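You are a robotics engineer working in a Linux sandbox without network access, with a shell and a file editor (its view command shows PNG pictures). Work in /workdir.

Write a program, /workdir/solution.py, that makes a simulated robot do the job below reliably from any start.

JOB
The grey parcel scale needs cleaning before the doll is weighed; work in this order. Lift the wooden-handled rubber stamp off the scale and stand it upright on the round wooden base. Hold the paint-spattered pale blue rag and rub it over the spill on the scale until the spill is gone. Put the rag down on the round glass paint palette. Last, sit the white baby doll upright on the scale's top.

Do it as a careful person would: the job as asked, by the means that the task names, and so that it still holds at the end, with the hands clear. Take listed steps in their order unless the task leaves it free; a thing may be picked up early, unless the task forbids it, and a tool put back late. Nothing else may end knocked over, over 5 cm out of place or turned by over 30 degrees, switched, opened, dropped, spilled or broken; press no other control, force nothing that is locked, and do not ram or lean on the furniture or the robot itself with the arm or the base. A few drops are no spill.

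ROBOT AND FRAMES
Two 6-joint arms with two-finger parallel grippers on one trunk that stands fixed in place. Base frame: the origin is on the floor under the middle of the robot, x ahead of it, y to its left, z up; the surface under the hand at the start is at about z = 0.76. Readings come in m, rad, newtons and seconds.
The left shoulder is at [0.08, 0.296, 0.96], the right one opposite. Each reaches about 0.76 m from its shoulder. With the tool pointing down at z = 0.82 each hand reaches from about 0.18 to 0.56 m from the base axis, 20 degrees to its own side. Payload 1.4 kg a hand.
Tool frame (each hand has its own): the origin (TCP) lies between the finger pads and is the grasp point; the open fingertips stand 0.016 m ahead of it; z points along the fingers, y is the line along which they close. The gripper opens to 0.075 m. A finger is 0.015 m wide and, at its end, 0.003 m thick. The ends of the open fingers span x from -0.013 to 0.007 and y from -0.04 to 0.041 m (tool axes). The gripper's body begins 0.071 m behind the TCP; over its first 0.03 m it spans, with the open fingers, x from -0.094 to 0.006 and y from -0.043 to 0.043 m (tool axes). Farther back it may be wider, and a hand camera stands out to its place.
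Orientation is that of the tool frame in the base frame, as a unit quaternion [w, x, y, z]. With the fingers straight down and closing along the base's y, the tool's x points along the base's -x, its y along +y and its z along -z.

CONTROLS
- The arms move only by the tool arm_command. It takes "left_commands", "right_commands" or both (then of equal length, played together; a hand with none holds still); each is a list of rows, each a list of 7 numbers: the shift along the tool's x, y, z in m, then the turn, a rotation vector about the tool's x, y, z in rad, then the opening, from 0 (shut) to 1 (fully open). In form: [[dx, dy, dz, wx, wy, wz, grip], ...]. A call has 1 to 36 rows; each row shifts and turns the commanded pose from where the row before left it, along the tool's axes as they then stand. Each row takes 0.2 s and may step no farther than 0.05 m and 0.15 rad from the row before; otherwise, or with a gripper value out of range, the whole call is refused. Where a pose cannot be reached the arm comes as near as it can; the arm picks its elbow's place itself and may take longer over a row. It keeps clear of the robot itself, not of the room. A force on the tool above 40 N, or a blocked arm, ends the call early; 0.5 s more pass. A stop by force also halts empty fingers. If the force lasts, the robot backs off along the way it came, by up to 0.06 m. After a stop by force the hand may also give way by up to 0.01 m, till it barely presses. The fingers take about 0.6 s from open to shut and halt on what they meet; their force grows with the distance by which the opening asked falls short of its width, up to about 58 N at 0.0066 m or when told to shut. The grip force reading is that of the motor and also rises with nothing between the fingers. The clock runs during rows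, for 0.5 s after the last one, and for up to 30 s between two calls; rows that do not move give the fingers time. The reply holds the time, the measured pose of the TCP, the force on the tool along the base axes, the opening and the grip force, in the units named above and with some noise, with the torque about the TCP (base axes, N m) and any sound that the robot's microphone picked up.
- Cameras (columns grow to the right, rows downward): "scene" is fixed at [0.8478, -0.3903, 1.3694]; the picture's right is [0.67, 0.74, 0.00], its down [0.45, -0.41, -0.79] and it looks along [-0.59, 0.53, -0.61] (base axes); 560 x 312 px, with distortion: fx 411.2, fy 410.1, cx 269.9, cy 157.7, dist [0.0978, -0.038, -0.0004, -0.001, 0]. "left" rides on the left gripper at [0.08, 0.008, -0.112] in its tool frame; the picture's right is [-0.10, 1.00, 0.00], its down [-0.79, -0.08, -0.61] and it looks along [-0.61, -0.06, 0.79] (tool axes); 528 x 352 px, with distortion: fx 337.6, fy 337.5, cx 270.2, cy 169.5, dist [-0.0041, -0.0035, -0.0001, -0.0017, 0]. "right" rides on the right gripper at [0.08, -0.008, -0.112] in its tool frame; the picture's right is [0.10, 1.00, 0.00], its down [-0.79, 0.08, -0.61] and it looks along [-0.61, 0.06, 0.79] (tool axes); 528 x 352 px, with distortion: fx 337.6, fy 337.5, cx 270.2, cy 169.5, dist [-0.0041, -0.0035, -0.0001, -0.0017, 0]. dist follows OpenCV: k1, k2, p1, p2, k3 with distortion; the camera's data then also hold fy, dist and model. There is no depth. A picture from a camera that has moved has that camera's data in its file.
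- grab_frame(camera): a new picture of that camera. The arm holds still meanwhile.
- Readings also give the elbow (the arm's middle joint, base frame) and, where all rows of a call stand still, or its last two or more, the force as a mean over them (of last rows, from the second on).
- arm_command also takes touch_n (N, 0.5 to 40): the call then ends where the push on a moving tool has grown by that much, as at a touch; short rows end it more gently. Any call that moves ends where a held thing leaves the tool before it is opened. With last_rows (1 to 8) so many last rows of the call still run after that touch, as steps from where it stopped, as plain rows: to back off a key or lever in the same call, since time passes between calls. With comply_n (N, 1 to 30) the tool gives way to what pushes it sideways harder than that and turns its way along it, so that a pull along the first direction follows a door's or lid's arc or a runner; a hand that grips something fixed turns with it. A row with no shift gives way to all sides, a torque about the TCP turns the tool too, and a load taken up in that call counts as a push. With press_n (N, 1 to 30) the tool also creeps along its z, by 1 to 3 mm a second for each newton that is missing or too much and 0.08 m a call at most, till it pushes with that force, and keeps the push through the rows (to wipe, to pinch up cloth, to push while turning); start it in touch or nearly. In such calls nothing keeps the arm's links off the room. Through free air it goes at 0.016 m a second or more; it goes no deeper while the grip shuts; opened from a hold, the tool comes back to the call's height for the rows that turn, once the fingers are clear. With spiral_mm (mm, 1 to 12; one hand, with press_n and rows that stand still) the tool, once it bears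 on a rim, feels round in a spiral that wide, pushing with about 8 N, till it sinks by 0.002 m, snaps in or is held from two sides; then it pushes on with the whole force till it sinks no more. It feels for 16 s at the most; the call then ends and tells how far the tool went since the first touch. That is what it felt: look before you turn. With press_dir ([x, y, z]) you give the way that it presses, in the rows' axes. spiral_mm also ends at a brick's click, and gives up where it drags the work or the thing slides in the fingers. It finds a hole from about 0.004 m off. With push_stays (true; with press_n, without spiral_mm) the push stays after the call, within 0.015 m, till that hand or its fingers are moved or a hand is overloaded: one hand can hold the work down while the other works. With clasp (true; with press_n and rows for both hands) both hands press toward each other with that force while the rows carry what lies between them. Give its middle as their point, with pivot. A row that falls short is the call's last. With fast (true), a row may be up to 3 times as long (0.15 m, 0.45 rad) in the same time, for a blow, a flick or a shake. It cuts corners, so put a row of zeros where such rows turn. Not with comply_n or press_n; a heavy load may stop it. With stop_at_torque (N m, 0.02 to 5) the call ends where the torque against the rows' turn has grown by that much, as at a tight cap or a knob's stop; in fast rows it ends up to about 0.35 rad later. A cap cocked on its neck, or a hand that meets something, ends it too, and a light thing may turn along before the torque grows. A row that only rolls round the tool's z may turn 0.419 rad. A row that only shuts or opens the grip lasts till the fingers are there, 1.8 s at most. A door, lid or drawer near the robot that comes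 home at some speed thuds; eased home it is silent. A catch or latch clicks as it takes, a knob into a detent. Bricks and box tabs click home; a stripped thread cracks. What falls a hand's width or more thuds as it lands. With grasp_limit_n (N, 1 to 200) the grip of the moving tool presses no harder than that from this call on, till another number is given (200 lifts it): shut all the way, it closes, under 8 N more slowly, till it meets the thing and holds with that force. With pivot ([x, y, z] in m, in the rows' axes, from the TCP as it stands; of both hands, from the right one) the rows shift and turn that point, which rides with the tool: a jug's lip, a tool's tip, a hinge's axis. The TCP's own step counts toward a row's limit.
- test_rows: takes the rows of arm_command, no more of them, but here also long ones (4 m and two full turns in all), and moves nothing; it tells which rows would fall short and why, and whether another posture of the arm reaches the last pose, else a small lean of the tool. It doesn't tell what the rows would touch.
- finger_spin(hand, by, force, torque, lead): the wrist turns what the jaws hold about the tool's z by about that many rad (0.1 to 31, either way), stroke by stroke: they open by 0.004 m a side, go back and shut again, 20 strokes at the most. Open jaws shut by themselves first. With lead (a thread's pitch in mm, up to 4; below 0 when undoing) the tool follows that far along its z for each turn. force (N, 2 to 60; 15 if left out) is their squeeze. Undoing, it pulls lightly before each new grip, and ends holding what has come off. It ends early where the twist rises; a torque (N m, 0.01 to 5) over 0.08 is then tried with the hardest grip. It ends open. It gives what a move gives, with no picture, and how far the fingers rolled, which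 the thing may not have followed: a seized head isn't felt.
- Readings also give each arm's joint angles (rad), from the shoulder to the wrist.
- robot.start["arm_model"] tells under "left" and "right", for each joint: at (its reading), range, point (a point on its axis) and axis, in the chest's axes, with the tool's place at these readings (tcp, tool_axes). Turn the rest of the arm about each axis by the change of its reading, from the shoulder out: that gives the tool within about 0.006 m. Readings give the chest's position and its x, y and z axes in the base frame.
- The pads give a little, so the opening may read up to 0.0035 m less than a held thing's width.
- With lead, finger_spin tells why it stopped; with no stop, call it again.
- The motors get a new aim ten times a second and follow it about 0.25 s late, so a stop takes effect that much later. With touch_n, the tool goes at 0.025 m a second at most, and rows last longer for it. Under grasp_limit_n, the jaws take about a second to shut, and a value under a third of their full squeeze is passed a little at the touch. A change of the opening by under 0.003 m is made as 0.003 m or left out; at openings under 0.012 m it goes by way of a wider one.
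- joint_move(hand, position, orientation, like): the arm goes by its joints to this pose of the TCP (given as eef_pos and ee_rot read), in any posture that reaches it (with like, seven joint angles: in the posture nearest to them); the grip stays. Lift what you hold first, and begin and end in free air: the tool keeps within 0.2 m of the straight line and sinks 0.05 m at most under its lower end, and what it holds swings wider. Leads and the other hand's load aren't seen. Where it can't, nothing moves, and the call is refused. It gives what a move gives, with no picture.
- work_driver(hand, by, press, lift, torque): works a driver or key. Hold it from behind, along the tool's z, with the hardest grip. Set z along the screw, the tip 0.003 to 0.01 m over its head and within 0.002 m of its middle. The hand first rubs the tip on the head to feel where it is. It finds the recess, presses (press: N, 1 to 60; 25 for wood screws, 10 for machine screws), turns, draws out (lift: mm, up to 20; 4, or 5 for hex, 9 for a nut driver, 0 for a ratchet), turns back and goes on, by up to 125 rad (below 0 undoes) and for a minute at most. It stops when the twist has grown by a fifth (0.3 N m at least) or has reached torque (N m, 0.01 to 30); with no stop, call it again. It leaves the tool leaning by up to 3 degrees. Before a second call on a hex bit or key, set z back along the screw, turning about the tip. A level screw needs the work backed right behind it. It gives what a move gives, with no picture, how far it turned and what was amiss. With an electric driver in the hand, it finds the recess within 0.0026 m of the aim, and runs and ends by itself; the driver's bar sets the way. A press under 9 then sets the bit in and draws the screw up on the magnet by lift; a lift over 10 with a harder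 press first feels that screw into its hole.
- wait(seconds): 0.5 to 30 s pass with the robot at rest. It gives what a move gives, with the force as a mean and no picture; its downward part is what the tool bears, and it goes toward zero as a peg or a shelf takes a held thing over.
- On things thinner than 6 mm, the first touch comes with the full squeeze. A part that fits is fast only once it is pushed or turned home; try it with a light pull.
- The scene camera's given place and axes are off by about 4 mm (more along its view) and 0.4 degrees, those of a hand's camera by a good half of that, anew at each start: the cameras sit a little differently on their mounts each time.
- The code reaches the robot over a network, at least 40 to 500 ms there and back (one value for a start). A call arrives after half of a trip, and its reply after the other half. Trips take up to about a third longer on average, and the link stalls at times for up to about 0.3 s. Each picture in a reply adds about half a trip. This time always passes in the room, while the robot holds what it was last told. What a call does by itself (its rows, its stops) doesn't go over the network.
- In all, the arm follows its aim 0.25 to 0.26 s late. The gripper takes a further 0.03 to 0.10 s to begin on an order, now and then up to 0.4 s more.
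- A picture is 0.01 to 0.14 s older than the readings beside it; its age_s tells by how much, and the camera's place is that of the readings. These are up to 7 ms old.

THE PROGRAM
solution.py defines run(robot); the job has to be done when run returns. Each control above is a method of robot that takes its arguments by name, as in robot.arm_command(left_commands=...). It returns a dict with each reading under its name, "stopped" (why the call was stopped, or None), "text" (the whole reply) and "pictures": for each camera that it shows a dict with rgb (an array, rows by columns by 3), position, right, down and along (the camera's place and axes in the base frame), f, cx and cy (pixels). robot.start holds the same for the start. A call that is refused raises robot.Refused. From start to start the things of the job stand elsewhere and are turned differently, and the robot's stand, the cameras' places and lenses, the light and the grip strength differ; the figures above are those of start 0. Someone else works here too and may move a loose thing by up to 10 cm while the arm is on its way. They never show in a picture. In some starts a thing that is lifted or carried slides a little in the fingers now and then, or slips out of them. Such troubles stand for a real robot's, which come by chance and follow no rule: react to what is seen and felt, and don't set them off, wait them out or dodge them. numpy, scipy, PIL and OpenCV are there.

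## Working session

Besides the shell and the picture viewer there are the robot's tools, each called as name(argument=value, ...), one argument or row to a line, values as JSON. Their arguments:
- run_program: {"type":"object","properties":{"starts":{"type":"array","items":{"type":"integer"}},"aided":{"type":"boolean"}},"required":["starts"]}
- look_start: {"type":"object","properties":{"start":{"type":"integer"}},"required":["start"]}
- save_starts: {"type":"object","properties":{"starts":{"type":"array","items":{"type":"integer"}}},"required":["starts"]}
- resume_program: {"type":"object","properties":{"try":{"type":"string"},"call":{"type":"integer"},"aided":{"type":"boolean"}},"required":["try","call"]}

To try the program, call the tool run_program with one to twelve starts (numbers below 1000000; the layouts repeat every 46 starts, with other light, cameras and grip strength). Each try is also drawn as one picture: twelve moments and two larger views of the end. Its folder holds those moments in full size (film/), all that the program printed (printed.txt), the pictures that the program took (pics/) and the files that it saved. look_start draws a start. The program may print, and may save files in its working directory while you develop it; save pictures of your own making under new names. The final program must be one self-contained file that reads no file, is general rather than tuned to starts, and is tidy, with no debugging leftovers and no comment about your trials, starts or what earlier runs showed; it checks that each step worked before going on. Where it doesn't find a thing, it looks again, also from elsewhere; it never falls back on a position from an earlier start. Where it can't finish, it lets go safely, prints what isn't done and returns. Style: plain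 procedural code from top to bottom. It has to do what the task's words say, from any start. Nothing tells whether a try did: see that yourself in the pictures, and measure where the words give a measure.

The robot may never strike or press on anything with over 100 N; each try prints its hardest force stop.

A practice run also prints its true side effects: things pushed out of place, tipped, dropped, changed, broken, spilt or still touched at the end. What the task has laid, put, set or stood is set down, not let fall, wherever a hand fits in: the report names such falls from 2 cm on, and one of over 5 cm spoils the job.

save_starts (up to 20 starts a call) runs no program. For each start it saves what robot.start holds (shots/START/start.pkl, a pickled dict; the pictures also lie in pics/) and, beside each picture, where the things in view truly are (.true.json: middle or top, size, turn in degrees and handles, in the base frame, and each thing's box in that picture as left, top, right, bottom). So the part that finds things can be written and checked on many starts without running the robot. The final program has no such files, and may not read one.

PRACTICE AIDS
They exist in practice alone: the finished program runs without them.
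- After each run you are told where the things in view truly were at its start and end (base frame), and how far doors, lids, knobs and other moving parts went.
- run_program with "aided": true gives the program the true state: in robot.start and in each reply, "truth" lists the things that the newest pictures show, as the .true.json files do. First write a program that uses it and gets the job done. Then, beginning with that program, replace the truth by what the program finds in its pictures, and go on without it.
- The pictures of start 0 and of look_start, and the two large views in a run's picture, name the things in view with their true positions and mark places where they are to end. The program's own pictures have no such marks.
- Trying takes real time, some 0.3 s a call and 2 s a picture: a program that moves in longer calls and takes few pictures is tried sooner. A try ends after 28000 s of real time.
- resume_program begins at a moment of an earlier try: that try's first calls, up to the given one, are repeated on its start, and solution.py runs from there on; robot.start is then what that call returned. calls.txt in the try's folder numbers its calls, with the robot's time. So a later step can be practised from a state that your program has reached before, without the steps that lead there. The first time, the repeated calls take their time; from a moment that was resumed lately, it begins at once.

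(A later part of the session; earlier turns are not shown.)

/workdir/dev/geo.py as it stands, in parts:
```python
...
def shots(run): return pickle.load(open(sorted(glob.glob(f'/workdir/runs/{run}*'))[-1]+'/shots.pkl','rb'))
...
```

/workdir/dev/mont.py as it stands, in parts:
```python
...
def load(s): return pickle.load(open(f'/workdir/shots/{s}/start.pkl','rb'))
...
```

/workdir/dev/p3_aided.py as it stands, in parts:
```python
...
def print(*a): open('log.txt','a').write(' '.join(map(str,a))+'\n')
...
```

```bash
cd /workdir; cat dev/d_job.py; cat dev/z_log.py
```

```text
# ---------------------------------------------------------------- looking for things

def look_at(hand, point, aside=0.0, back=0.0):
    """A picture from above, with the point before the fingers or `aside` of them."""
    distance = flat(point[:3] - pivot[hand])
    angle = bearing(hand, point) + aside / max(distance, 0.25)
    reach = max(0.15, np.interp(distance, (0.22, 0.40, 0.65), (0.15, 0.32, 0.43)) - back)
    axes = attitude(angle, np.interp(distance, (0.40, 0.65), (0.0, 0.33)))
    while reach < 0.25 and not feasible(hand, [(polar(hand, reach, angle, 0.975), axes)]):
        reach += 0.025
    if hand not in held:
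        grip[hand] = 1.0
    travel(hand, polar(hand, reach, angle, 0.975), axes)
    return look(hand)


def confirm(name, hand):
    """Look at a thing's last place, and follow it if it has moved.  Returns the picture that shows it."""
    for _ in range(3):
        last = things[name]
        view = look_at(hand, last)
        if not spot(view, name):
            return None
        if flat(things[name] - last) < 0.04:
            return view
    return None


def find(name, hand):
    """Get a close picture of a thing: at its last place, or else after a search over the table."""
    view = confirm(name, hand) if name in things else None
    side = np.sign(pivot[hand][1])
    places = [polar(hand, distance, side * angle, TABLE) for distance, angles in
              ((0.22, (0.4, -0.1, -0.55)), (0.34, (0.5, 0.0, -0.5, -0.95)), (0.52, (0.25, -0.2, -0.6, -1.0)))
              for angle in angles]
    start = things.get(name, polar(hand, 0.4, -0.4 * side, TABLE))[:3]
    for place in sorted(places, key=lambda place: flat(place - start)):
        if view:
            break
        if spot(look_at(hand, place), name, 0.27, place):
            view = confirm(name, hand)
    if not view:
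        things.pop(name, None)
    return view


def calibrate(hand, seen_from_scene):
    """Learn from the scale's outline how far the hand is turned and lowered against its readings."""
    view = find("scale", hand)
    if not view:
        return False
    place, swing = things["scale"], 0.0
    if seen_from_scene is not None and flat(place - seen_from_scene) < 0.04:
        swing = (seen_from_scene[3] - place[3] + np.pi) % (2 * np.pi) - np.pi
        swing *= abs(swing) < 0.18
    point, axes = pose(hand)
    bias[hand] = axes.T @ turn([0, 0, swing]) @ view["tipped"] @ axes, TOPS["scale"] - place[2]
    things["scale"] = np.append(at_height(point + turn([0, 0, swing]) @ (place[:3] - point), TOPS["scale"]),
                                place[3] + swing)
    return True


def has_moved(name):
    """Whether the scene camera sees a thing well away from its last place."""
    last = things[name]
    if spot(look("scene"), name) and flat(things[name] - last) > 0.03:
        return True
    things[name] = last
    return False


# ---------------------------------------------------------------- standing the stamp and the doll somewhere

def seat(target):
    """The point of a target that a thing is to stand on."""
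    return at_height(on_scale(PAN) if target == "scale" else things[target], TOPS[target])


def plan_carry(hand, name, target):
    """A lean and tool axes that suit both the grasp and the target, so that the thing stays upright."""
    ball, goal = things[name][:3], seat(target) + STANDS[name] * UP
    for lean in LEANS:
        if choose_yaw(hand, name, lean, [goal, goal + 0.035 * UP], 0.06) is not None:
            axes = choose_yaw(hand, name, lean, [ball, ball + 0.04 * UP], 0.09)
            if axes is not None:
                return lean, axes
    return None, None


def grasp(hand, name, axes):
    """Steer the open fingers round the knob or head by the hand's camera, and shut them."""
    grip[hand] = 1.0
    for back, tolerance in ((0.095, 0.02), (0.05, 0.006), (-0.002, 0.0035)):
        for _ in range(3):
            aim = things[name][:3] - back * axes[:, 2]
            if pose(hand)[0][2] > TRAVEL_HEIGHT - 0.012 and flat(aim - pose(hand)[0]) > 0.06:
                arrived = travel(hand, aim, axes)
            else:
                arrived = move(hand, aim, axes, step=0.015, within=0.8 * tolerance)
            seen = arrived and spot(look(hand), name)
            off = np.linalg.norm(things[name][:3] - back * axes[:, 2] - pose(hand)[0])
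            if not arrived or off > 0.035 or (back > 0 and not seen):
                return False
            if off < tolerance:
                break
    set_grip(hand, 0.0, grasp_limit_n=30)
    if fills_grip(hand, name):
        held[hand] = name
    return hand in held


def let_go(hand):
    """Open the fingers and draw them back along their length."""
    held.pop(hand, None)
    set_grip(hand, 1.0)
    point, axes = pose(hand)
    if point[2] < 0.9:
        move(hand, point - 0.07 * axes[:, 2] + 0.005 * UP, step=0.02)


def set_down(hand):
    """Lower the held stamp or doll till it stands, and let go."""
    name, point = held[hand], pose(hand)[0]
    standing = floor(point) + STANDS[name]
    if point[2] > standing + 0.035 and not move(hand, at_height(point, standing + 0.025), step=0.015):
        return
    feel_down(hand, TABLE + STANDS[name] - 0.02)
    if hand in held:
        things[name] = np.append(pose(hand)[0], 0.0)
        nudge(hand, 0.007 * UP)
        let_go(hand)


def carry_to(hand, point, axes, within=None):
    """Take the held thing to a pose, low over the table and round or over the other tall thing."""
    name, (start, start_axes) = held[hand], pose(hand)
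    outward = heading(bearing(hand, (start + point) / 2))
    routes = [path_through(hand, [(point, axes)], 0.02)]
    for shift in (0.05 * outward, -0.05 * outward, 0.1 * outward, -0.1 * outward, 0.12 * UP):
        routes.append(path_through(hand, [(start + shift, start_axes), (point + shift, axes), (point, axes)], 0.02))
    room = lambda route: min(clearance(route, name, loaded=True), 0.012) - (not in_reach(hand, route))
    if not play(hand, rows_through(hand, max(routes, key=room))):
        return False
    return within is None or move(hand, point, axes, within=within)


def carry_over(hand, target, lean):
    """Bring the held thing over its target, after a look at the target from close beside it."""
    name = held[hand]
    height = TOPS["scale"] + 0.022 + STANDS[name]
    if not move(hand, at_height(pose(hand)[0], height), step=0.012, within=0.005):
        return False
    for _ in range(3):
        goal = at_height(seat(target), height)
        distance, angle = flat(goal - pivot[hand]), bearing(hand, goal)
        side = 1 if bearing(hand, pose(hand)[0]) > angle else -1
        stands = [(polar(hand, distance - back, angle + way * aside / distance, height),
                   attitude(angle + way * aside / distance, lean))
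                  for back, aside in ((0.09, 0.11), (0.14, 0.13), (0.05, 0.14)) for way in (side, -side)]
        for point, axes in (p for p in stands if clearance([p], name, loaded=True) > 0.015 and feasible(hand, [p])):
            if not carry_to(hand, point, axes):
                return False
            if spot(look(hand), target):
                break
        else:
            return False
        goal = at_height(seat(target), height)
        axes = choose_yaw(hand, name, lean, [goal, goal - 0.025 * UP], 0.04)
        if axes is None or not carry_to(hand, goal, axes, within=0.004):
            return False
        if not has_moved(target):
            return True
    return False


def stands_on(hand, name, target, tolerance):
    """Whether the hand's camera sees the knob or head at its standing height over the target's middle."""
    view = find(target, hand)
    return bool(view) and spot(view, name, 0.06, seat(target)) and flat(things[name][:3] - seat(target)) < tolerance


def stand_on(hand, name, target, tolerance):
    """Stand the stamp or the doll upright on its target."""
    for _ in range(6):
        if not (find(target, hand) and find(name, hand)):
            return False
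        lean, axes = plan_carry(hand, name, target)
        if axes is None:
            return False
        if not grasp(hand, name, axes):
            let_go(hand)
            continue
        origin = pose(hand)
        if not carry_over(hand, target, lean) and hand in held:
            carry_to(hand, at_height(origin[0], pose(hand)[0][2]), origin[1], within=0.005)
        if hand in held:
            set_down(hand)
        if hand not in held and stands_on(hand, name, target, tolerance):
            return True
        if hand in held:
            return False
    return False


# ---------------------------------------------------------------- the rag

def take_rag(hand):
    """Pinch the rag at its middle and lift it."""
    for _ in range(5):
        if not find("rag", hand):
            return False
        rag = things["rag"]
        surface = floor(rag[:3])
        axes = choose_axes(hand, "rag", [at_height(rag, surface + 0.015), at_height(rag, 0.92)])
        if axes is None:
            return False
        grip[hand] = 0.8
        travel(hand, at_height(rag, surface + 0.1), axes)
        if not spot(look(hand), "rag") or flat(things["rag"] - rag) > 0.03:
            continue
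        if not move(hand, at_height(things["rag"], surface + 0.04), axes, within=0.005) or has_moved("rag"):
            continue
        feel_down(hand, surface - 0.01, force=14)
        set_grip(hand, 0.0, grasp_limit_n=200)
        if fills_grip(hand, "rag"):
            held[hand] = "rag"
        if move(hand, at_height(pose(hand)[0], TRAVEL_HEIGHT), within=0.012) and hand in held:
            return True
        let_go(hand)
    return False


def look_past_rag(hand, target):
    """Find a target anew with the rag in the hand, which hides the picture's middle."""
    for aside, back in ((0.16, 0.05), (-0.16, 0.05), (0.24, 0.1), (0.05, 0.2)):
        view = look_at(hand, things[target], aside, back)
        if hand not in held:
            return False
        if spot(view, target):
            return True
    return False


def inspect_scale(hand):
    """The stained points of the scale's top, or None.  Two pictures, as glare hides a part in each."""
    view = find("scale", hand)
    if not view:
        return None
    points = [stains(view)]
    view = look_at(hand, on_scale(PAN), back=0.1)
    if spot(view, "scale"):
        points.append(stains(view))
    park(hand)
    return np.vstack(points)


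def strokes(points, along):
    """Turning points of a zigzag over these points of the scale's top; `along` is 0 or 1, for x or y."""
    low = np.maximum(points.min(0)[:2] - 0.012, PAN[:2] - 0.058)
    high = np.minimum(points.max(0)[:2] + 0.012, PAN[:2] + 0.058)
    middle, half = (low + high) / 2, np.maximum((high - low) / 2, 0.012)
    corners = []
    for count, line in enumerate(np.linspace(-1, 1, int(half[1 - along] / 0.006) + 1)):
        for end in (-1, 1) if count % 2 else (1, -1):
            corners.append(np.append(middle + half * ((line, end) if along else (end, line)), 0.0))
    return np.array(corners)


def rub(hand, points, along):
    """Rub the held rag over these points of the scale's top."""
    if not look_past_rag(hand, "scale"):
        return
    corners = on_scale(strokes(points, along))
    middle = corners.mean(0)
    axes = choose_axes(hand, "rag", [middle + 0.15 * UP, *(corners[[0, 1, -2, -1]] + 0.015 * UP)])
    if axes is None or not travel(hand, middle + 0.045 * UP, axes, within=0.005) or has_moved("scale"):
        return
    if feel_down(hand, TOPS["scale"], force=4):
        height = pose(hand)[0][2]
        poses = path_through(hand, [(at_height(point, height), axes) for point in [*corners, middle]], 0.015)
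        play(hand, rows_through(hand, poses), press_n=3, press_dir=[float(v) for v in -read_pose(hand)[1][2]])


def wipe_scale(hand, other):
    """Rub the spill with the rag in one hand, till the other hand's camera sees none of it."""
    for turn_count in range(9):
        points = inspect_scale(other)
        if points is None:
            return False
        if len(points) < 8 and turn_count:
            return True
        if hand not in held and not take_rag(hand):
            return False
        rub(hand, points if len(points) else PAN + grid(np.zeros(3), 0.04, 0.04)[0], 1 - turn_count % 2)
        park(hand)
    return False


def lay_rag(hand):
    """Lower the rag onto the palette and let go of it."""
    for _ in range(4):
        if hand not in held and not take_rag(hand):
            return False
        if not look_past_rag(hand, "palette"):
            continue
        palette = things["palette"][:3]
        axes = choose_axes(hand, "rag", [palette + 0.03 * UP, palette + 0.15 * UP])
        if axes is None:
            return False
        aim = palette - 0.012 * heading(bearing(hand, palette))
        if not travel(hand, aim + 0.14 * UP, axes, within=0.005) or has_moved("palette"):
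            continue
        if move(hand, aim + 0.035 * UP, axes, step=0.015, within=0.005):
            things["rag"] = np.append(palette, 0.0)
            let_go(hand)
            look_at(hand, palette)
            return True
    return False


# ---------------------------------------------------------------- the job

def prepare():
    """Take a first look over the table and calibrate both hands."""
    for hand in HANDS:
        park(hand)
    view = look("scene")
    for name in ("scale", "base", "palette", "rag", "doll"):
        spot(view, name, 0.42, np.array([0.42, 0.05, TABLE]))
    seen_from_scene = things.get("scale")
    for hand in HANDS:
        if not calibrate(hand, seen_from_scene):
            return False
        if hand == "left" and not (find("palette", hand) and park(hand)):
            return False
    things["stamp"] = np.append(on_scale(PAN) + STANDS["stamp"] * UP, 0.0)
    return bool(find("doll", "right"))


def clear_hands():
    """Put down whatever is still held, and take both hands away."""
    for hand in HANDS:
        if held.get(hand) == "rag":
            point = pose(hand)[0]
            move(hand, at_height(point, floor(point) + 0.04), step=0.02)
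            let_go(hand)
        elif hand in held:
            set_down(hand)
        park(hand)


def run(the_robot):
    global robot
    robot = the_robot
    for record in (now, held, bias, tints, things):
        record.clear()
    now.update(robot.start)
    for hand in HANDS:
        grip[hand] = 1.0
        pivot[hand] = at_height(robot.start["arm_model"][hand]["point"][0], now["chest position"][2])

    steps = [("find the things", prepare),
             ("stand the stamp on the wooden base", lambda: stand_on("right", "stamp", "base", 0.02)),
             ("wipe the spill off the scale", lambda: wipe_scale("left", "right")),
             ("put the rag on the palette", lambda: lay_rag("left") and park("left")),
             ("sit the doll on the scale", lambda: stand_on("right", "doll", "scale", 0.03))]
    try:
        while steps and steps[0][1]():
            print("Done:", steps.pop(0)[0])
    except robot.Refused as refusal:
        print("The robot refused a call:", refusal)
    clear_hands()
    for task, _ in steps:
        print("Not done:", task)


import pickle, time, traceback
SHOTS=[]; LAST={}; DEPTH=[0]
def log(*a): open('log.txt','a').write(f"{now.get('clock',0):6.1f} "+' '*DEPTH[0]+' '.join(map(str,a))+'\n')
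TN=dict(scale='parcel scale',base='display base',palette='glass lid palette',rag='paint rag',stamp='rubber stamp',doll='doll head')
def _true(name):
    t=LAST.get((TN[name],False))
    return None if t is None else np.array(t['handles'][0] if name in BALLS else t['centre'])
def _track(r):
    for t in r.get('truth') or []:
        k=(t['name'],'top' in t)
        if k in LAST and not k[1] and t['name'] in('rubber stamp','display base','paint rag','glass lid palette','baby doll','parcel scale','moss bag'):
            o,c=np.array(LAST[k]['centre']),np.array(t['centre'])
            if np.linalg.norm(o-c)>0.004 and not any(h in t['name'] for h in held.values()): log('MOVED',t['name'],o,'->',c,t.get('yaw'),t.get('tilt'))
        LAST[k]=t
def _fmt(a):
    if isinstance(a,np.ndarray): return str(a.round(3).tolist()) if a.size<=4 else f'<{a.shape}>'
    if isinstance(a,dict): return 'view'
    if isinstance(a,(float,np.floating)): return f'{a:.3f}'
    if isinstance(a,(tuple,list)): return '('+','.join(map(_fmt,a))+')' if len(a)<4 else '[..]'
    return str(a)
STACK=[]
def _wrap(fn):
    f=globals()[fn]
    def g(*a,**k):
        log('>',fn,*map(_fmt,a)); DEPTH[0]+=1; STACK.append(fn)
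        try: r=f(*a,**k)
        finally: DEPTH[0]-=1; STACK.pop()
        extra=''
        if a and isinstance(a[0],str) and a[0] in HANDS: h=a[0]; extra=f"tcp {_fmt(pose(h)[0])} op {now[h+'_opening']} {now[h+'_finger_force']} Fz {now[h+'_wrist_force'][2]}"
        if fn=='calibrate' and r: extra=f"bias {np.degrees(Rotation.from_matrix(bias[h][0]).as_rotvec()).round(1)} {bias[h][1]:.4f}"
        if fn in('carry_over','set_down','grasp'): extra+=' '+' '.join(f"{n}:{LAST[n,False]['centre']} tilt {LAST[n,False].get('tilt')}" for n in('rubber stamp','baby doll') if (n,False) in LAST)
        log('<',fn,_fmt(r),extra); return r
    globals()[fn]=g
for _f in WRAP:
    if _f in globals(): _wrap(_f)
_play=play
def play(hand,rows,**o):
    was=held.get(hand); ok=_play(hand,rows,**o)
    if not ok: log('STOP',hand,was,held.get(hand),STOPS[-1:],_fmt(pose(hand)[0]),now[hand+'_opening'])
    return ok
_look=look
def look(c):
    v=_look(c); v['index']=len(SHOTS)-1; return v
_spot=spot; _rating=rating; RATES=[]
def rating(v,n,p):
    r=_rating(v,n,p); RATES.append((round(float(r),2),p)); return r
def spot(v,name,*a):
    RATES.clear(); t0=time.time(); last=things.get(name); ok=_spot(v,name,*a); T=_true(name); p=things.get(name)
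    mine=[r for r,q in RATES if ok and q is p]; other=[r for r,q in RATES if not ok or flat(q-p)>0.02]
    log('spot' if ok else 'MISS',name,f"#{v['index']}",v['hand'] or 'scene',_fmt(p) if ok else '','r',mine,'other',max(other,default=None),'shift',None if last is None or not ok else (1e3*(p-last)[:3]).round().astype(int),'err',None if T is None or not ok else (1e3*(p[:3]-T)).round().astype(int),f'{time.time()-t0:.1f}s')
    return ok
STOPS=[]
class Spy:
    def __init__(s,r): s.r=r; s.start=r.start; s.Refused=r.Refused
    def __getattr__(s,k): return getattr(s.r,k)
    def arm_command(s,**k):
        r=s.r.arm_command(**k); _track(r)
        if r['stopped']: STOPS.append(r['stopped'])
        snd=[l for l in r['text'].split('\n') if 'sound' in l.lower() or 'heard' in l.lower()]
        if snd: log('SOUND',snd)
        return r
    def grab_frame(s,camera):
        r=s.r.grab_frame(camera=camera); _track(r)
        SHOTS.append(dict(cam=camera,tag='/'.join(STACK[-2:]),pic=r['pictures'][camera],truth=list(LAST.values()),r={k:v for k,v in now.items() if k not in('pictures','truth','arm_model')},bias=dict(bias),held=dict(held),things=dict(things),tints={k:list(v) for k,v in tints.items()}))
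        return r
_run=run
def run(r):
    SHOTS.clear(); LAST.clear(); _track(r.start)
    try: _run(Spy(r))
    except Exception: log(traceback.format_exc()); raise
    finally: log('END'); pickle.dump(SHOTS,open('shots.pkl','wb'))
```

```bash
cd /workdir; ls runs | tail -30; ls runs/010_start1; cut -c1-230 runs/010_start1/log.txt
```

```text
002_start0
003_start0
004_start0
005_start0
006_start0
006_start5
007_start0
007_start5
008_start0
008_start11
008_start15
008_start2
008_start5
008_start9
009_start1
009_start10
009_start12
009_start13
009_start14
009_start16
009_start17
009_start3
009_start4
009_start6
009_start7
009_start8
010_start1
010_start14
calls.txt
film
film.png
log.txt
pics
printed.txt
shots.pkl
solution.py
   6.4 spot scale #0 scene [0.282, 0.169, 0.776, 0.003] r [0.6] other 0.36 shift None err [ 2 -1  7] 1.1s
   6.4 spot base #0 scene [0.513, -0.009, 0.773, 0.023] r [0.88] other 0.22 shift None err [4 4 7] 0.1s
   6.4 spot palette #0 scene [0.489, 0.402, 0.773, 0.018] r [0.76] other 0.4 shift None err [3 3 5] 0.1s
   6.4 spot rag #0 scene [0.254, 0.407, 0.762, 0.067] r [0.45] other 0.27 shift None err [ 1 -1  1] 0.4s
   6.4 spot doll #0 scene [0.289, -0.098, 0.86, 0.554] r [0.94] other 0.46 shift None err [3 1 0] 0.5s
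   6.4 > calibrate left [0.282, 0.169, 0.776, 0.003]
   6.4  > find scale left
  11.4   spot scale #1 left [0.277, 0.162, 0.775, 6.203] r [0.76] other None shift [-6 -7 -1] err [-3 -8  6] 1.8s
  11.4  < find view 
  11.4 < calibrate True bias [-0.5  0.3 -4.8] 0.0030
  11.4 > find palette left
  15.5  spot palette #2 left [0.478, 0.4, 0.773, -0.087] r [0.58] other 0.12 shift [-10  -2   0] err [-8  1  5] 0.2s
  15.5 < find view 
  17.4 > calibrate right [0.282, 0.169, 0.776, 0.003]
  17.4  > find scale right
  21.6   spot scale #3 right [0.284, 0.175, 0.778, 0.01] r [0.74] other 0.42 shift [4 8 0] err [4 5 9] 1.7s
  21.6  < find view 
  21.6 < calibrate True bias [1.3 1.9 0.1] 0.0000
  21.6 > find doll right
  25.3  spot doll #4 right [0.286, -0.1, 0.861, 0.755] r [0.76] other None shift [-2 -2  1] err [ 0 -1  1] 0.7s
  25.3 < find view 
  25.3 > stand_on right stamp base 0.020
  25.3  > find base right
  27.6   spot base #5 right [0.51, -0.02, 0.771, 0.139] r [0.6] other 0.01 shift [ -3 -11  -1] err [ 1 -7  5] 0.2s
  27.6  < find view 
  27.6  > find stamp right
  29.6   spot stamp #6 right [0.353, 0.194, 0.838, -0.0] r [1.0] other 0.31 shift [50 20 -1] err [ 6  8 -1] 0.5s
  31.0   spot stamp #7 right [0.354, 0.191, 0.839, -0.0] r [1.02] other None shift [ 1 -3  1] err [7 5 0] 0.5s
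  31.0  < find view 
  31.0  > plan_carry right stamp base
  31.0  < plan_carry (0.489,<(3, 3)>) tcp [0.26, 0.04, 0.973] op 0.0751 0.1 Fz -2.4
  31.0  > grasp right stamp <(3, 3)>
  34.0   spot stamp #8 right [0.353, 0.197, 0.843, -0.0] r [1.0] other None shift [-1  6  4] err [ 6 11  4] 0.6s
  35.9   spot stamp #9 right [0.348, 0.194, 0.846, 0.0] r [0.97] other None shift [-4 -2  3] err [1 8 7] 0.7s
  38.3   spot stamp #10 right [0.347, 0.196, 0.847, 0.0] r [0.96] other None shift [-1  1  1] err [ 0 10  8] 0.7s
  42.0   spot stamp #11 right [0.346, 0.197, 0.846, 0.0] r [0.93] other 0.57 shift [-2  1 -1] err [-1 11  7] 0.7s
  45.6  < grasp True tcp [0.348, 0.198, 0.844] op 0.0299 28.6 Fz 0.4 rubber stamp:[0.349, 0.185, 0.817] tilt 0 baby doll:[0.287, -0.097, 0.795] tilt 0
  45.6  > carry_over right base 0.489
  53.3   spot base #12 right [0.51, -0.017, 0.771, 0.79] r [0.6] other 0.06 shift [ 1  3 -1] err [ 1 -4  5] 0.2s
  56.8   > has_moved base
  56.8    spot base #13 scene [0.517, -0.017, 0.772, -0.087] r [0.74] other 0.1 shift [7 0 2] err [ 8 -4  6] 0.2s
  56.8   < has_moved False 
  56.8  < carry_over True tcp [0.51, -0.017, 0.861] op 0.0299 28.5 Fz -1.9 rubber stamp:[0.506, -0.025, 0.839] tilt 1 baby doll:[0.287, -0.097, 0.795] tilt 0
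  56.8  > set_down right
  56.8   > feel_down right 0.801
  67.4   < feel_down True tcp [0.515, -0.014, 0.832] op 0.0299 27.9 Fz 4.6
  71.0  < set_down None tcp [0.486, -0.032, 0.884] op 0.0751 0.2 Fz 0.1 rubber stamp:[0.511, -0.021, 0.811] tilt 0 baby doll:[0.287, -0.097, 0.795] tilt 0
  71.0  > stands_on right stamp base 0.020
  71.0   > find base right
  73.6    spot base #14 right [0.509, -0.018, 0.772, 0.305] r [0.65] other 0.07 shift [-1 -1  1] err [ 0 -5  6] 0.2s
  73.6   < find view 
  73.6   spot stamp #14 right [0.519, -0.018, 0.826, 0.0] r [1.01] other 0.46 shift [ 5 -5 -7] err [ 8  3 -7] 0.5s
  73.6  < stands_on True tcp [0.382, -0.096, 0.981] op 0.0751 0.0 Fz 3.4
  73.6 < stand_on True tcp [0.382, -0.096, 0.981] op 0.0751 0.0 Fz 3.4
  73.6 > inspect_scale right
  73.6  > find scale right
  76.2   spot scale #15 right [0.285, 0.174, 0.779, 0.0] r [0.81] other 0.2 shift [0 0 1] err [ 5  4 10] 0.6s
  76.2  < find view 
  78.1  spot scale #16 right [0.286, 0.171, 0.779, -0.0] r [0.74] other 0.3 shift [ 2 -3  0] err [ 6  1 10] 0.5s
  82.5 < inspect_scale <(5904, 3)> tcp [0.229, -0.446, 0.977] op 0.0751 0.1 Fz -0.5
  82.5 > take_rag left
  82.5  > find rag left
  83.8   spot rag #17 left [0.253, 0.412, 0.763, 0.091] r [0.4] other 0.35 shift [-2  5  1] err [0 4 2] 0.3s
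  83.8  < find view 
  86.5  spot rag #18 left [0.251, 0.412, 0.762, 0.057] r [0.51] other 0.38 shift [-1  1 -1] err [-2  4  1] 0.3s
  88.3  > has_moved rag
  88.3   spot rag #19 scene [0.258, 0.402, 0.762, 0.06] r [0.26] other 0.11 shift [  7 -10   0] err [ 5 -6  1] 0.2s
  88.3  < has_moved False 
  88.3  > feel_down left 0.750
  95.0  < feel_down True tcp [0.25, 0.413, 0.78] op 0.0598 0.1 Fz 16.1
  95.0  MOVED paint rag [0.253 0.408 0.761] -> [0.253 0.407 0.767] None None
 103.2 < take_rag True tcp [0.25, 0.414, 0.946] op 0.0023 6.3 Fz -3.2
 103.2 > rub left <(5904, 3)> 1
 103.2  > look_past_rag left scale
 104.6   spot scale #20 left [0.28, 0.167, 0.778, 0.004] r [0.81] other 0.23 shift [-7 -4  0] err [ 0 -3  9] 0.5s
 104.6  < look_past_rag True tcp [0.212, 0.317, 0.977] op 0.0023 6.4 Fz 0.0
 109.3  > has_moved scale
 109.3   spot scale #21 scene [0.281, 0.164, 0.776, 3.146] r [0.5] other 0.16 shift [ 1 -3 -2] err [ 1 -6  7] 0.5s
 109.3  < has_moved False 
 109.3  > feel_down left 0.778
 115.5  < feel_down True tcp [0.29, 0.168, 0.799] op 0.0025 6.7 Fz 5.7
 137.4 < rub None tcp [0.313, 0.152, 0.798] op 0.0023 5.7 Fz 8.0
 142.7 > inspect_scale right
 142.7  > find scale right
 146.9   spot scale #22 right [0.285, 0.174, 0.778, -0.002] r [0.81] other 0.29 shift [6 6 0] err [5 4 9] 0.5s
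 146.9  < find view 
 148.8  spot scale #23 right [0.286, 0.171, 0.779, 0.002] r [0.73] other 0.14 shift [ 1 -3  1] err [ 6  1 10] 0.5s
 153.2 < inspect_scale [] tcp [0.23, -0.444, 0.98] op 0.0751 0.0 Fz 0.8
 153.2 > lay_rag left
 153.2  > look_past_rag left palette
 154.2   spot palette #24 left [0.474, 0.4, 0.773, 0.028] r [0.6] other -0.06 shift [-4  0  0] err [-12   1   5] 0.2s
 154.2  < look_past_rag True tcp [0.291, 0.461, 0.976] op 0.0023 6.3 Fz -2.1
 158.0  > has_moved palette
 158.0   spot palette #25 scene [0.494, 0.397, 0.773, -0.01] r [0.49] other 0.02 shift [19 -3  0] err [ 8 -2  5] 0.2s
 158.0  < has_moved False 
 161.1  MOVED paint rag [0.464 0.4   0.786] -> [0.465 0.394 0.786] None None
 166.2 < lay_rag True tcp [0.384, 0.378, 0.975] op 0.0749 0.1 Fz 2.1
 167.9 > stand_on right doll scale 0.030
 167.9  > find scale right
 172.1   spot scale #27 right [0.284, 0.174, 0.778, -0.002] r [0.81] other 0.12 shift [-2  3  0] err [4 4 9] 0.5s
 172.1  < find view 
 172.1  > find doll right
 174.7   spot doll #28 right [0.286, -0.101, 0.861, 0.682] r [0.73] other None shift [0 0 0] err [ 0 -2  1] 0.7s
 174.7  < find view 
 174.7  > plan_carry right doll scale
 174.7  < plan_carry (0.384,<(3, 3)>) tcp [0.234, -0.146, 0.974] op 0.0751 0.1 Fz 2.1
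 174.7  > grasp right doll <(3, 3)>
 176.9   spot doll #29 right [0.284, -0.101, 0.866, 0.522] r [0.79] other None shift [-2  0  5] err [-2 -2  6] 0.8s
 179.0   spot doll #30 right [0.288, -0.095, 0.862, 0.357] r [0.71] other None shift [ 4  6 -5] err [2 4 2] 0.8s
 181.5   spot doll #31 right [0.294, -0.088, 0.854, -0.237] r [0.63] other None shift [ 6  7 -8] err [ 8 11 -6] 0.8s
 183.3   spot doll #32 right [0.297, -0.085, 0.853, -0.725] r [0.73] other None shift [ 3  3 -1] err [11 14 -7] 0.8s
 186.4   spot doll #33 right [0.296, -0.083, 0.857, -0.689] r [0.82] other None shift [-1  2  4] err [10 16 -3] 0.9s
 189.8   spot doll #34 right [0.296, -0.082, 0.857, -0.752] r [0.79] other None shift [1 1 0] err [10 17 -3] 1.0s
 192.7  < grasp True tcp [0.297, -0.082, 0.857] op 0.0524 27.2 Fz 0.3 rubber stamp:[0.511, -0.021, 0.811] tilt 0 baby doll:[0.286, -0.098, 0.795] tilt 0
 192.7  > carry_over right scale 0.384
 196.2   MISS scale #35 right  r [] other 0.25 shift None err None 0.4s
 199.5   MISS scale #36 right  r [] other 0.31 shift None err None 0.4s
 203.0   spot scale #37 right [0.286, 0.171, 0.776, -0.022] r [0.54] other -0.06 shift [ 2 -3 -2] err [6 1 7] 0.5s
 207.1   > has_moved scale
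 207.1    spot scale #38 scene [0.28, 0.164, 0.775, 3.144] r [0.44] other 0.22 shift [-6 -7 -2] err [ 0 -6  6] 0.4s
 207.1   < has_moved False 
 207.1  < carry_over True tcp [0.305, 0.17, 0.9] op 0.0524 27.6 Fz -2.7 rubber stamp:[0.511, -0.021, 0.811] tilt 0 baby doll:[0.299, 0.15, 0.833] tilt 0
 207.1  > set_down right
 207.1   > feel_down right 0.840
 214.8   < feel_down True tcp [0.306, 0.174, 0.88] op 0.0524 27.5 Fz 7.2
 218.0  < set_down None tcp [0.293, 0.148, 0.933] op 0.0751 0.0 Fz -1.5 rubber stamp:[0.511, -0.021, 0.811] tilt 0 baby doll:[0.3, 0.154, 0.813] tilt 0
 218.0  > stands_on right doll scale 0.030
 218.0   > find scale right
 219.4    spot scale #39 right [0.284, 0.174, 0.779, 0.002] r [0.71] other 0.18 shift [-3  3  3] err [ 4  4 10] 0.5s
 219.4   < find view 
 219.4   spot doll #39 right [0.305, 0.162, 0.878, 0.245] r [0.67] other 0.36 shift [ -1 -12  -3] err [ 4 10  0] 0.5s
 219.4  < stands_on True tcp [0.224, 0.04, 0.979] op 0.0751 0.0 Fz -0.4
 219.4 < stand_on True tcp [0.224, 0.04, 0.979] op 0.0751 0.0 Fz -0.4
 224.7 END
```

View /workdir/runs/010_start1/film.png

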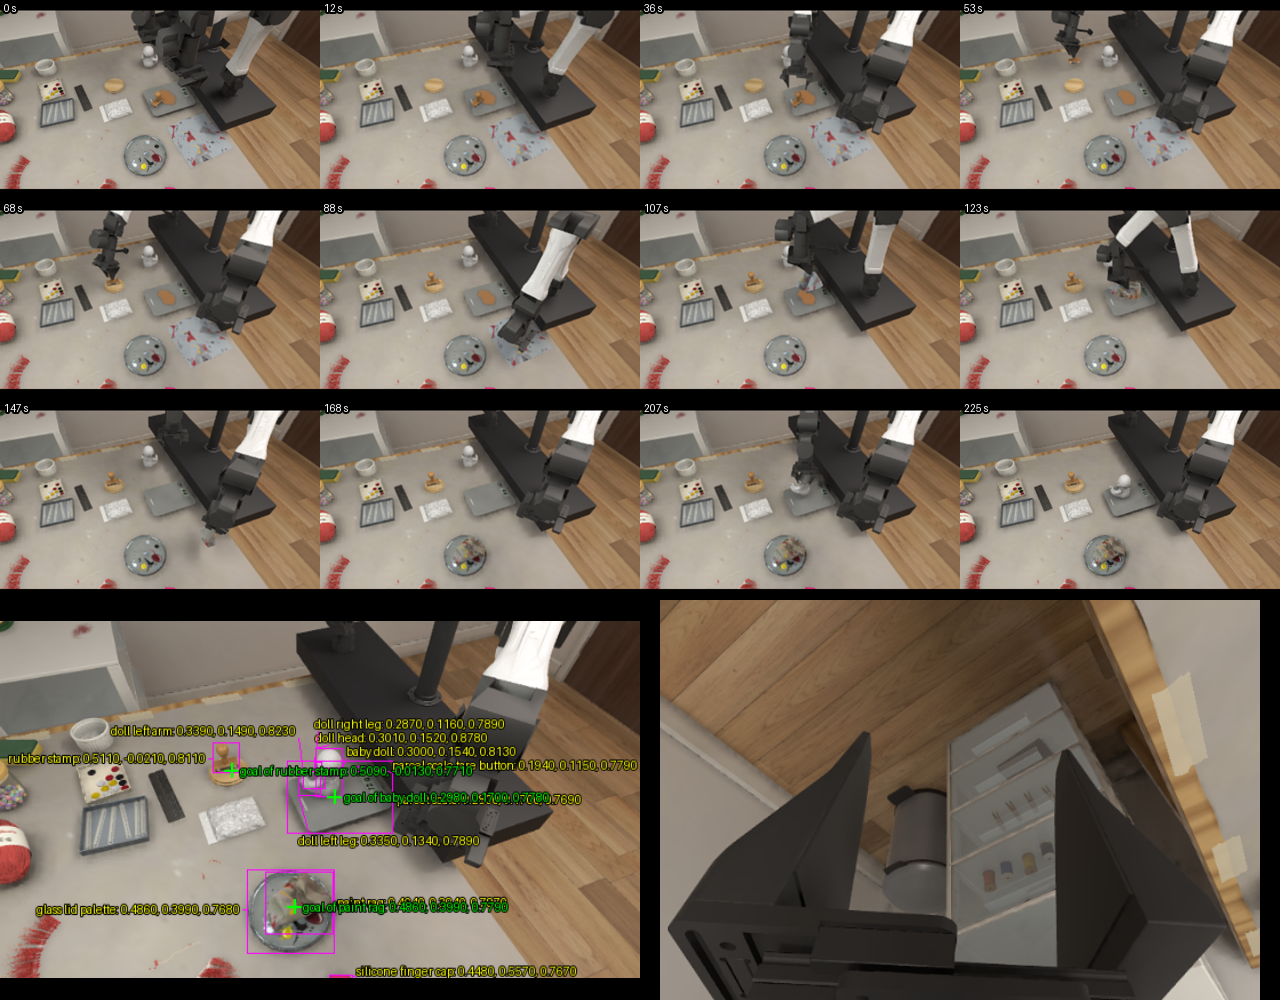

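```bash
cd /workdir; cat dev/show.py; cat dev/mont.py; grep -E "MISS|inspect_scale|STOP|SOUND|MOVED|END|< grasp|< carry|< set_down|calibrate" runs/010_start14/log.txt | cut -c1-230
```

```text
import sys,pickle,glob
from mont import *
run=sorted(glob.glob('/workdir/runs/'+sys.argv[1]+'*'))[-1]
S=pickle.load(open(run+'/shots.pkl','rb'))
cams=sys.argv[2].split(','); cols=int(sys.argv[3]); sc=float(sys.argv[4])
idx=[i for i,s in enumerate(S) if s['cam'] in cams]
if len(sys.argv)>5: idx=[i for i in idx if int(sys.argv[5])<=i<=int(sys.argv[6])]
def br(im):
    m=np.percentile(im,97); return np.clip(im*(max(1,200/m)),0,255).astype(np.uint8)
save('/workdir/dev/m1.png' if 'scene' in cams else '/workdir/dev/m2.png',montage([br(S[i]['pic']['rgb']) for i in idx],cols,sc,[f"{i} {S[i]['tag']}" for i in idx]))
import sys, pickle, numpy as np, cv2
def montage(imgs, cols, scale=1.0, labels=None):
    ims=[cv2.resize(i,None,fx=scale,fy=scale,interpolation=cv2.INTER_CUBIC if scale>1 else cv2.INTER_AREA) for i in imgs]
    h=max(i.shape[0] for i in ims); w=max(i.shape[1] for i in ims)
    rows=(len(ims)+cols-1)//cols
    out=np.zeros((rows*h,cols*w,3),np.uint8)
    for k,i in enumerate(ims):
        i=i.copy()
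        if labels: cv2.putText(i,str(labels[k]),(4,16),0,0.55,(255,255,0),2)
        out[k//cols*h:k//cols*h+i.shape[0],k%cols*w:k%cols*w+i.shape[1]]=i
    return out
def save(p,rgb): cv2.imwrite(p,rgb[...,::-1])
def load(s): return pickle.load(open(f'/workdir/shots/{s}/start.pkl','rb'))
if __name__=='__main__':
    cam=sys.argv[1]; ss=[int(a) for a in sys.argv[3:]]
    save(sys.argv[2],montage([load(s)['pictures'][cam]['rgb'] for s in ss],3,1,ss))
   6.6 MISS scale #0 scene  r [] other 0.42 shift None err None 1.1s
   6.6 MISS base #0 scene  r [] other 0.3 shift None err None 0.2s
   6.6 MISS rag #0 scene  r [] other 0.21 shift None err None 0.4s
   6.6 MISS doll #0 scene  r [] other 0.5 shift None err None 0.6s
   6.6 > calibrate left None
  15.8 < calibrate True bias [ 0.6  2.1 -0. ] 0.0043
  22.2 > calibrate right None
  26.0 < calibrate True bias [ 2.5 -0.  -0.2] -0.0025
  52.7  < grasp True tcp [0.334, 0.11, 0.838] op 0.0304 27.2 Fz 0.0 rubber stamp:[0.336, 0.108, 0.817] tilt 0 baby doll:[0.211, -0.113, 0.795] tilt 0
  60.8    MISS base #15 scene  r [] other 0.0 shift None err None 0.2s
  60.8  < carry_over True tcp [0.538, -0.081, 0.861] op 0.0304 26.7 Fz -0.4 rubber stamp:[0.536, -0.081, 0.842] tilt 1 baby doll:[0.211, -0.113, 0.795] tilt 0
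  75.7  < set_down None tcp [0.518, -0.092, 0.884] op 0.0749 0.1 Fz -0.3 rubber stamp:[0.539, -0.081, 0.811] tilt 0 baby doll:[0.211, -0.113, 0.795] tilt 0
  78.3 > inspect_scale right
  87.3 < inspect_scale <(5850, 3)> tcp [0.23, -0.446, 0.979] op 0.0749 0.1 Fz 0.4
  89.9   MISS rag #19 left  r [] other 0.26 shift None err None 0.2s
  91.7   MISS rag #20 left  r [] other 0.4 shift None err None 0.2s
  93.5   MISS rag #21 left  r [] other 0.07 shift None err None 0.3s
  95.9   MISS rag #22 left  r [] other 0.37 shift None err None 0.2s
 104.8   MISS rag #26 scene  r [] other 0.22 shift None err None 0.2s
 110.8  MOVED paint rag [0.253 0.358 0.761] -> [0.255 0.357 0.766] None None
 127.1   MISS scale #28 scene  r [] other 0.32 shift None err None 0.5s
 162.2 > inspect_scale right
 172.4 < inspect_scale [] tcp [0.227, -0.446, 0.978] op 0.0749 0.0 Fz -1.2
 178.8  MOVED paint rag [0.441 0.369 0.785] -> [0.443 0.355 0.785] None None
 202.3  < grasp True tcp [0.214, -0.104, 0.849] op 0.0533 27.1 Fz 1.0 rubber stamp:[0.539, -0.081, 0.811] tilt 0 baby doll:[0.211, -0.113, 0.796] tilt 1
 207.1   MISS scale #39 right  r [] other 0.0 shift None err None 0.5s
 210.2   MISS scale #40 right  r [] other 0.33 shift None err None 0.6s
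 217.8  < carry_over True tcp [0.308, 0.112, 0.9] op 0.0533 27.4 Fz -1.9 rubber stamp:[0.539, -0.081, 0.811] tilt 0 baby doll:[0.307, 0.102, 0.845] tilt 1
 232.1  < set_down None tcp [0.299, 0.098, 0.925] op 0.0749 0.1 Fz -2.3 rubber stamp:[0.539, -0.081, 0.811] tilt 0 baby doll:[0.309, 0.105, 0.813] tilt 0
 239.3 END
```

```bash
cd /workdir/dev; python show.py 010_start1/ right,left 4 0.62 24 39 2>&1 || python - <<'E'
print('x')
E
ls -la m2.png
```

```text
Traceback (most recent call last):
  File "/workdir/dev/show.py", line 4, in <module>
    S=pickle.load(open(run+'/shots.pkl','rb'))
                  ~~~~^^^^^^^^^^^^^^^^^^^^^^^
NotADirectoryError: [Errno 20] Not a directory: '/workdir/runs/010_start1/solution.py/shots.pkl'
x
-rw-r--r-- 1 agent agent 2652454 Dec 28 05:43 m2.png
```

View /workdir/dev/m2.png

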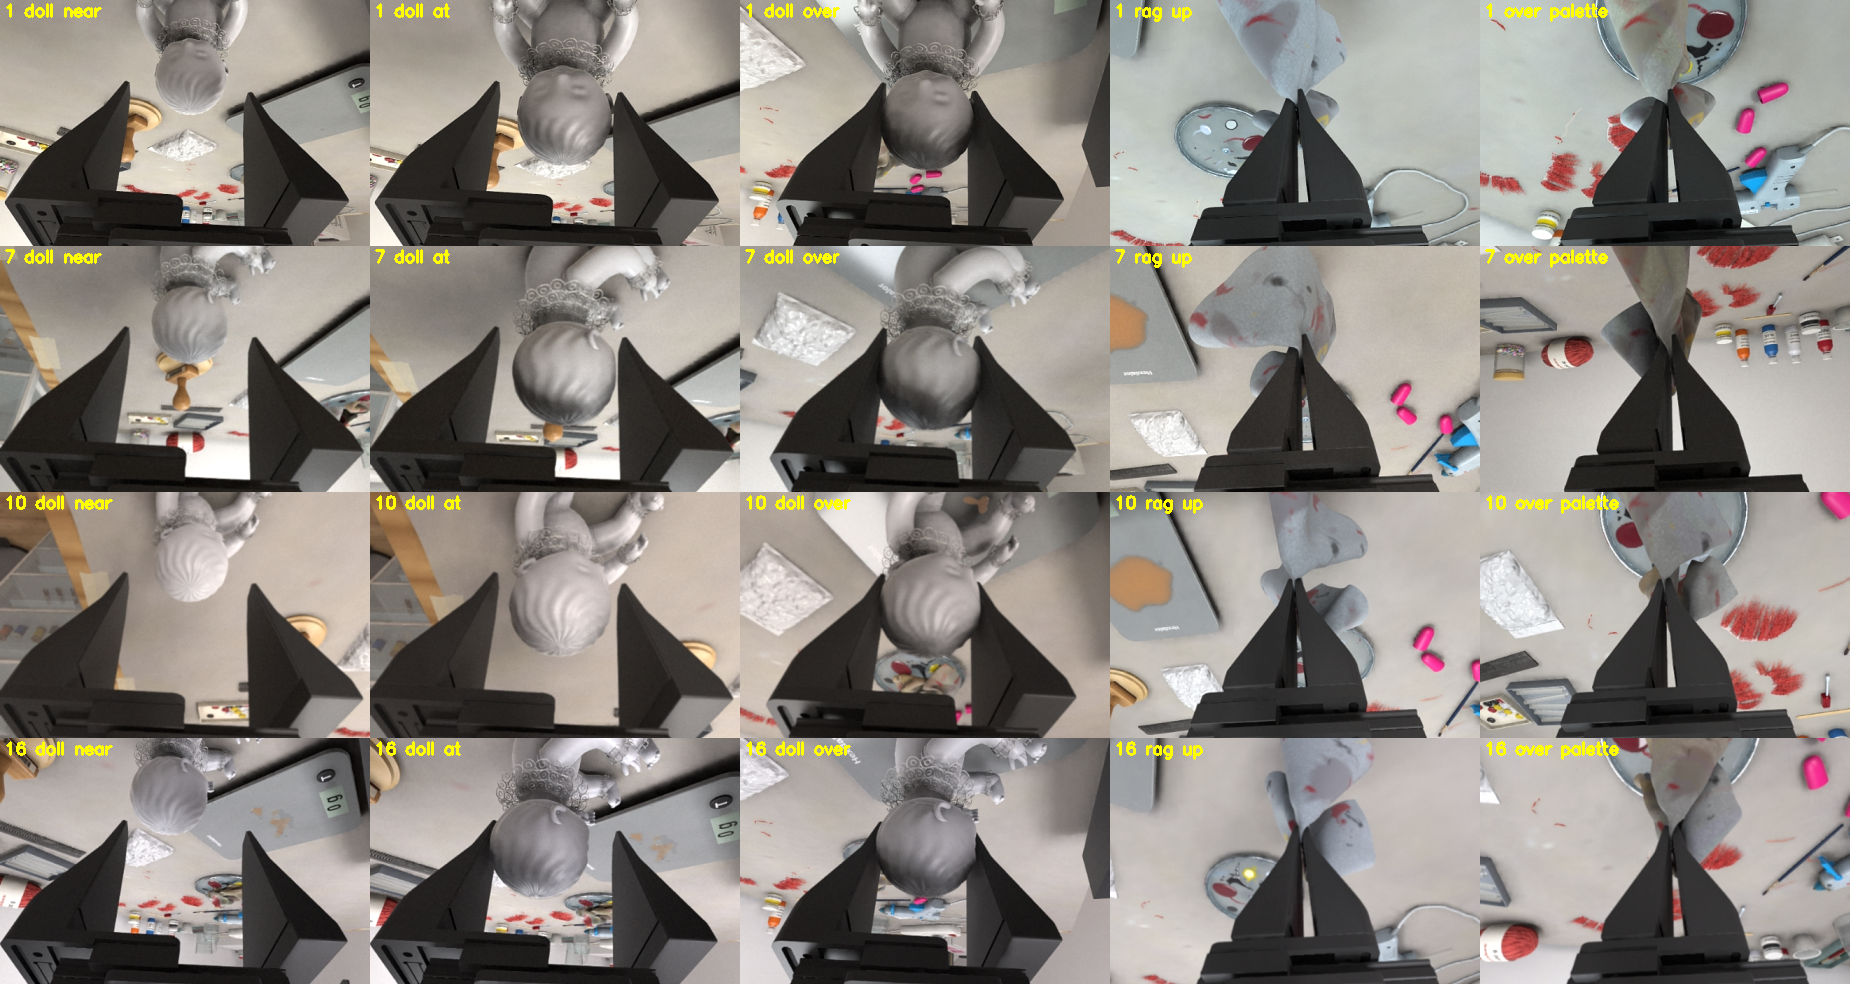

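```bash
cd /workdir/dev; sed -i "s#run=sorted(glob.glob('/workdir/runs/'+sys.argv\[1\]+'\*'))\[-1\]#run='/workdir/runs/'+sys.argv[1]#" show.py; python show.py 010_start1 right,left 4 0.62 24 39
```

```text
(no output)
```

View /workdir/dev/m2.png

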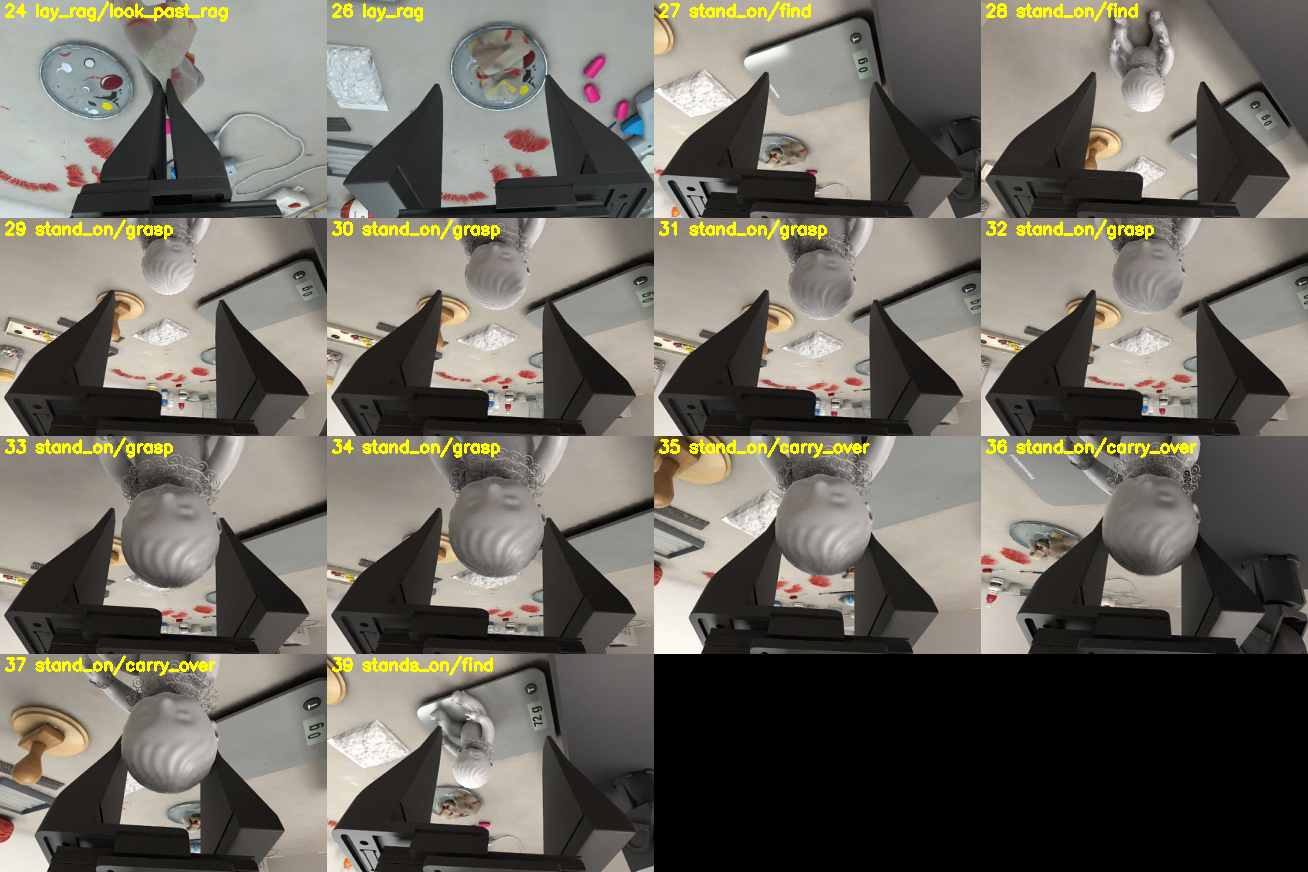

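```bash
cd /workdir/dev; python show.py 010_start14 scene 3 1.0; python - <<'E'
import pickle,numpy as np
for r in ('010_start1','010_start14'):
    S=pickle.load(open(f'/workdir/runs/{r}/shots.pkl','rb'))
    print(r,[s['pic']['position'] for s in S if s['cam']=='scene'][0])
    for i,s in enumerate(S):
        if i>26:
            t={x['name']:x for x in s['truth'] if 'top' not in x}
            print(i,s['tag'],t['baby doll'].get('yaw'),t['doll head'].get('yaw'),np.round(s['r']['right_joint angles'],2))
print(t['baby doll'],t['doll head'])
E
```

```text
010_start1 [0.5766 0.7103 1.4976]
27 stand_on/find 143.0 None [ 1.11  0.37  0.    1.36  1.2   1.55 -0.01]
28 stand_on/find 143.0 None [ 0.71 -0.02  0.    1.86  1.26  1.55 -0.01]
29 stand_on/grasp 143.0 None [ 0.71 -0.24  0.    2.17  0.81  1.55 -0.01]
30 stand_on/grasp 143.0 None [ 0.71 -0.15  0.    2.24  0.63  1.54 -0.01]
31 stand_on/grasp 143.0 None [ 0.72 -0.11  0.    2.24  0.6   1.54 -0.01]
32 stand_on/grasp 143.0 None [ 0.73 -0.07  0.    2.22  0.57  1.55  0.  ]
33 stand_on/grasp 143.0 None [0.73 0.12 0.   2.26 0.35 1.55 0.  ]
34 stand_on/grasp 143.0 None [0.73 0.1  0.   2.24 0.38 1.55 0.  ]
35 stand_on/carry_over 152.0 None [ 0.88  0.45  0.    1.57  0.68  1.55 -0.  ]
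36 stand_on/carry_over -148.0 None [ 1.29  0.46  0.    1.56  0.64  1.57 -0.02]
37 stand_on/carry_over -172.0 None [ 0.85  0.33  0.    1.82  0.67  1.54 -0.02]
38 carry_over/has_moved -160.0 None [ 1.08  0.87  0.    0.92  0.94  1.54 -0.01]
39 stands_on/find -159.0 None [ 1.11  0.39  0.    1.35  1.2   1.55 -0.02]
010_start14 [-0.0836  0.9685  1.7009]
27 rub/look_past_rag -75.0 None [-0.74 -0.02  0.    1.84  1.32  1.52 -0.03]
28 rub/has_moved -75.0 None [-0.74 -0.02  0.    1.84  1.32  1.52 -0.03]
29 inspect_scale/find -75.0 None [ 1.08  0.39  0.    1.33  1.31  1.52 -0.01]
30 inspect_scale -75.0 None [ 1.01  0.02  0.    1.8   1.23  1.52 -0.02]
31 lay_rag/look_past_rag -75.0 None [-0.75 -0.02  0.    1.85  1.32  1.52 -0.04]
32 lay_rag/has_moved -75.0 None [-0.75 -0.02  0.    1.85  1.32  1.52 -0.04]
33 lay_rag -75.0 None [-0.75 -0.03  0.    1.85  1.32  1.52 -0.04]
34 stand_on/find -75.0 None [ 1.04  0.38  0.    1.36  1.31  1.52 -0.01]
35 stand_on/find -75.0 None [ 0.85 -0.2   0.    2.01  1.33  1.53 -0.02]
36 stand_on/grasp -75.0 None [ 0.84 -0.28  0.    2.2   0.96  1.52 -0.03]
37 stand_on/grasp -75.0 None [ 0.86 -0.2   0.    2.31  0.75  1.52 -0.  ]
38 stand_on/grasp -75.0 None [ 0.87 -0.05  0.    2.39  0.52  1.52  0.01]
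39 stand_on/carry_over -79.0 None [ 0.79  0.36  0.    1.66  0.82  1.52 -0.  ]
40 stand_on/carry_over -53.0 None [ 1.23  0.38  0.    1.66  0.82  1.52 -0.03]
41 stand_on/carry_over -80.0 None [ 0.75  0.22  0.    1.9   0.75  1.52 -0.02]
42 carry_over/has_moved -66.0 None [ 1.01  0.77  0.    1.05  1.04  1.52 -0.01]
43 stands_on/find -66.0 None [ 1.04  0.39  0.    1.35  1.31  1.53 -0.02]
{'name': 'baby doll', 'centre': [0.309, 0.105, 0.813], 'size': [0.062, 0.057, 0.071], 'yaw': -66.0, 'tilt': 0, 'foot_top_z': [0.778, 0.849]} {'name': 'doll head', 'centre': [0.311, 0.106, 0.878], 'handles': [[0.311, 0.106, 0.878]], 'moves': 'turns', 'axis': [0.0, 0.0, 1.0], 'pivot': [0.311, 0.106, 0.778], 'now': -0.0, 'shut_open': [0.0, 90.0]}
```

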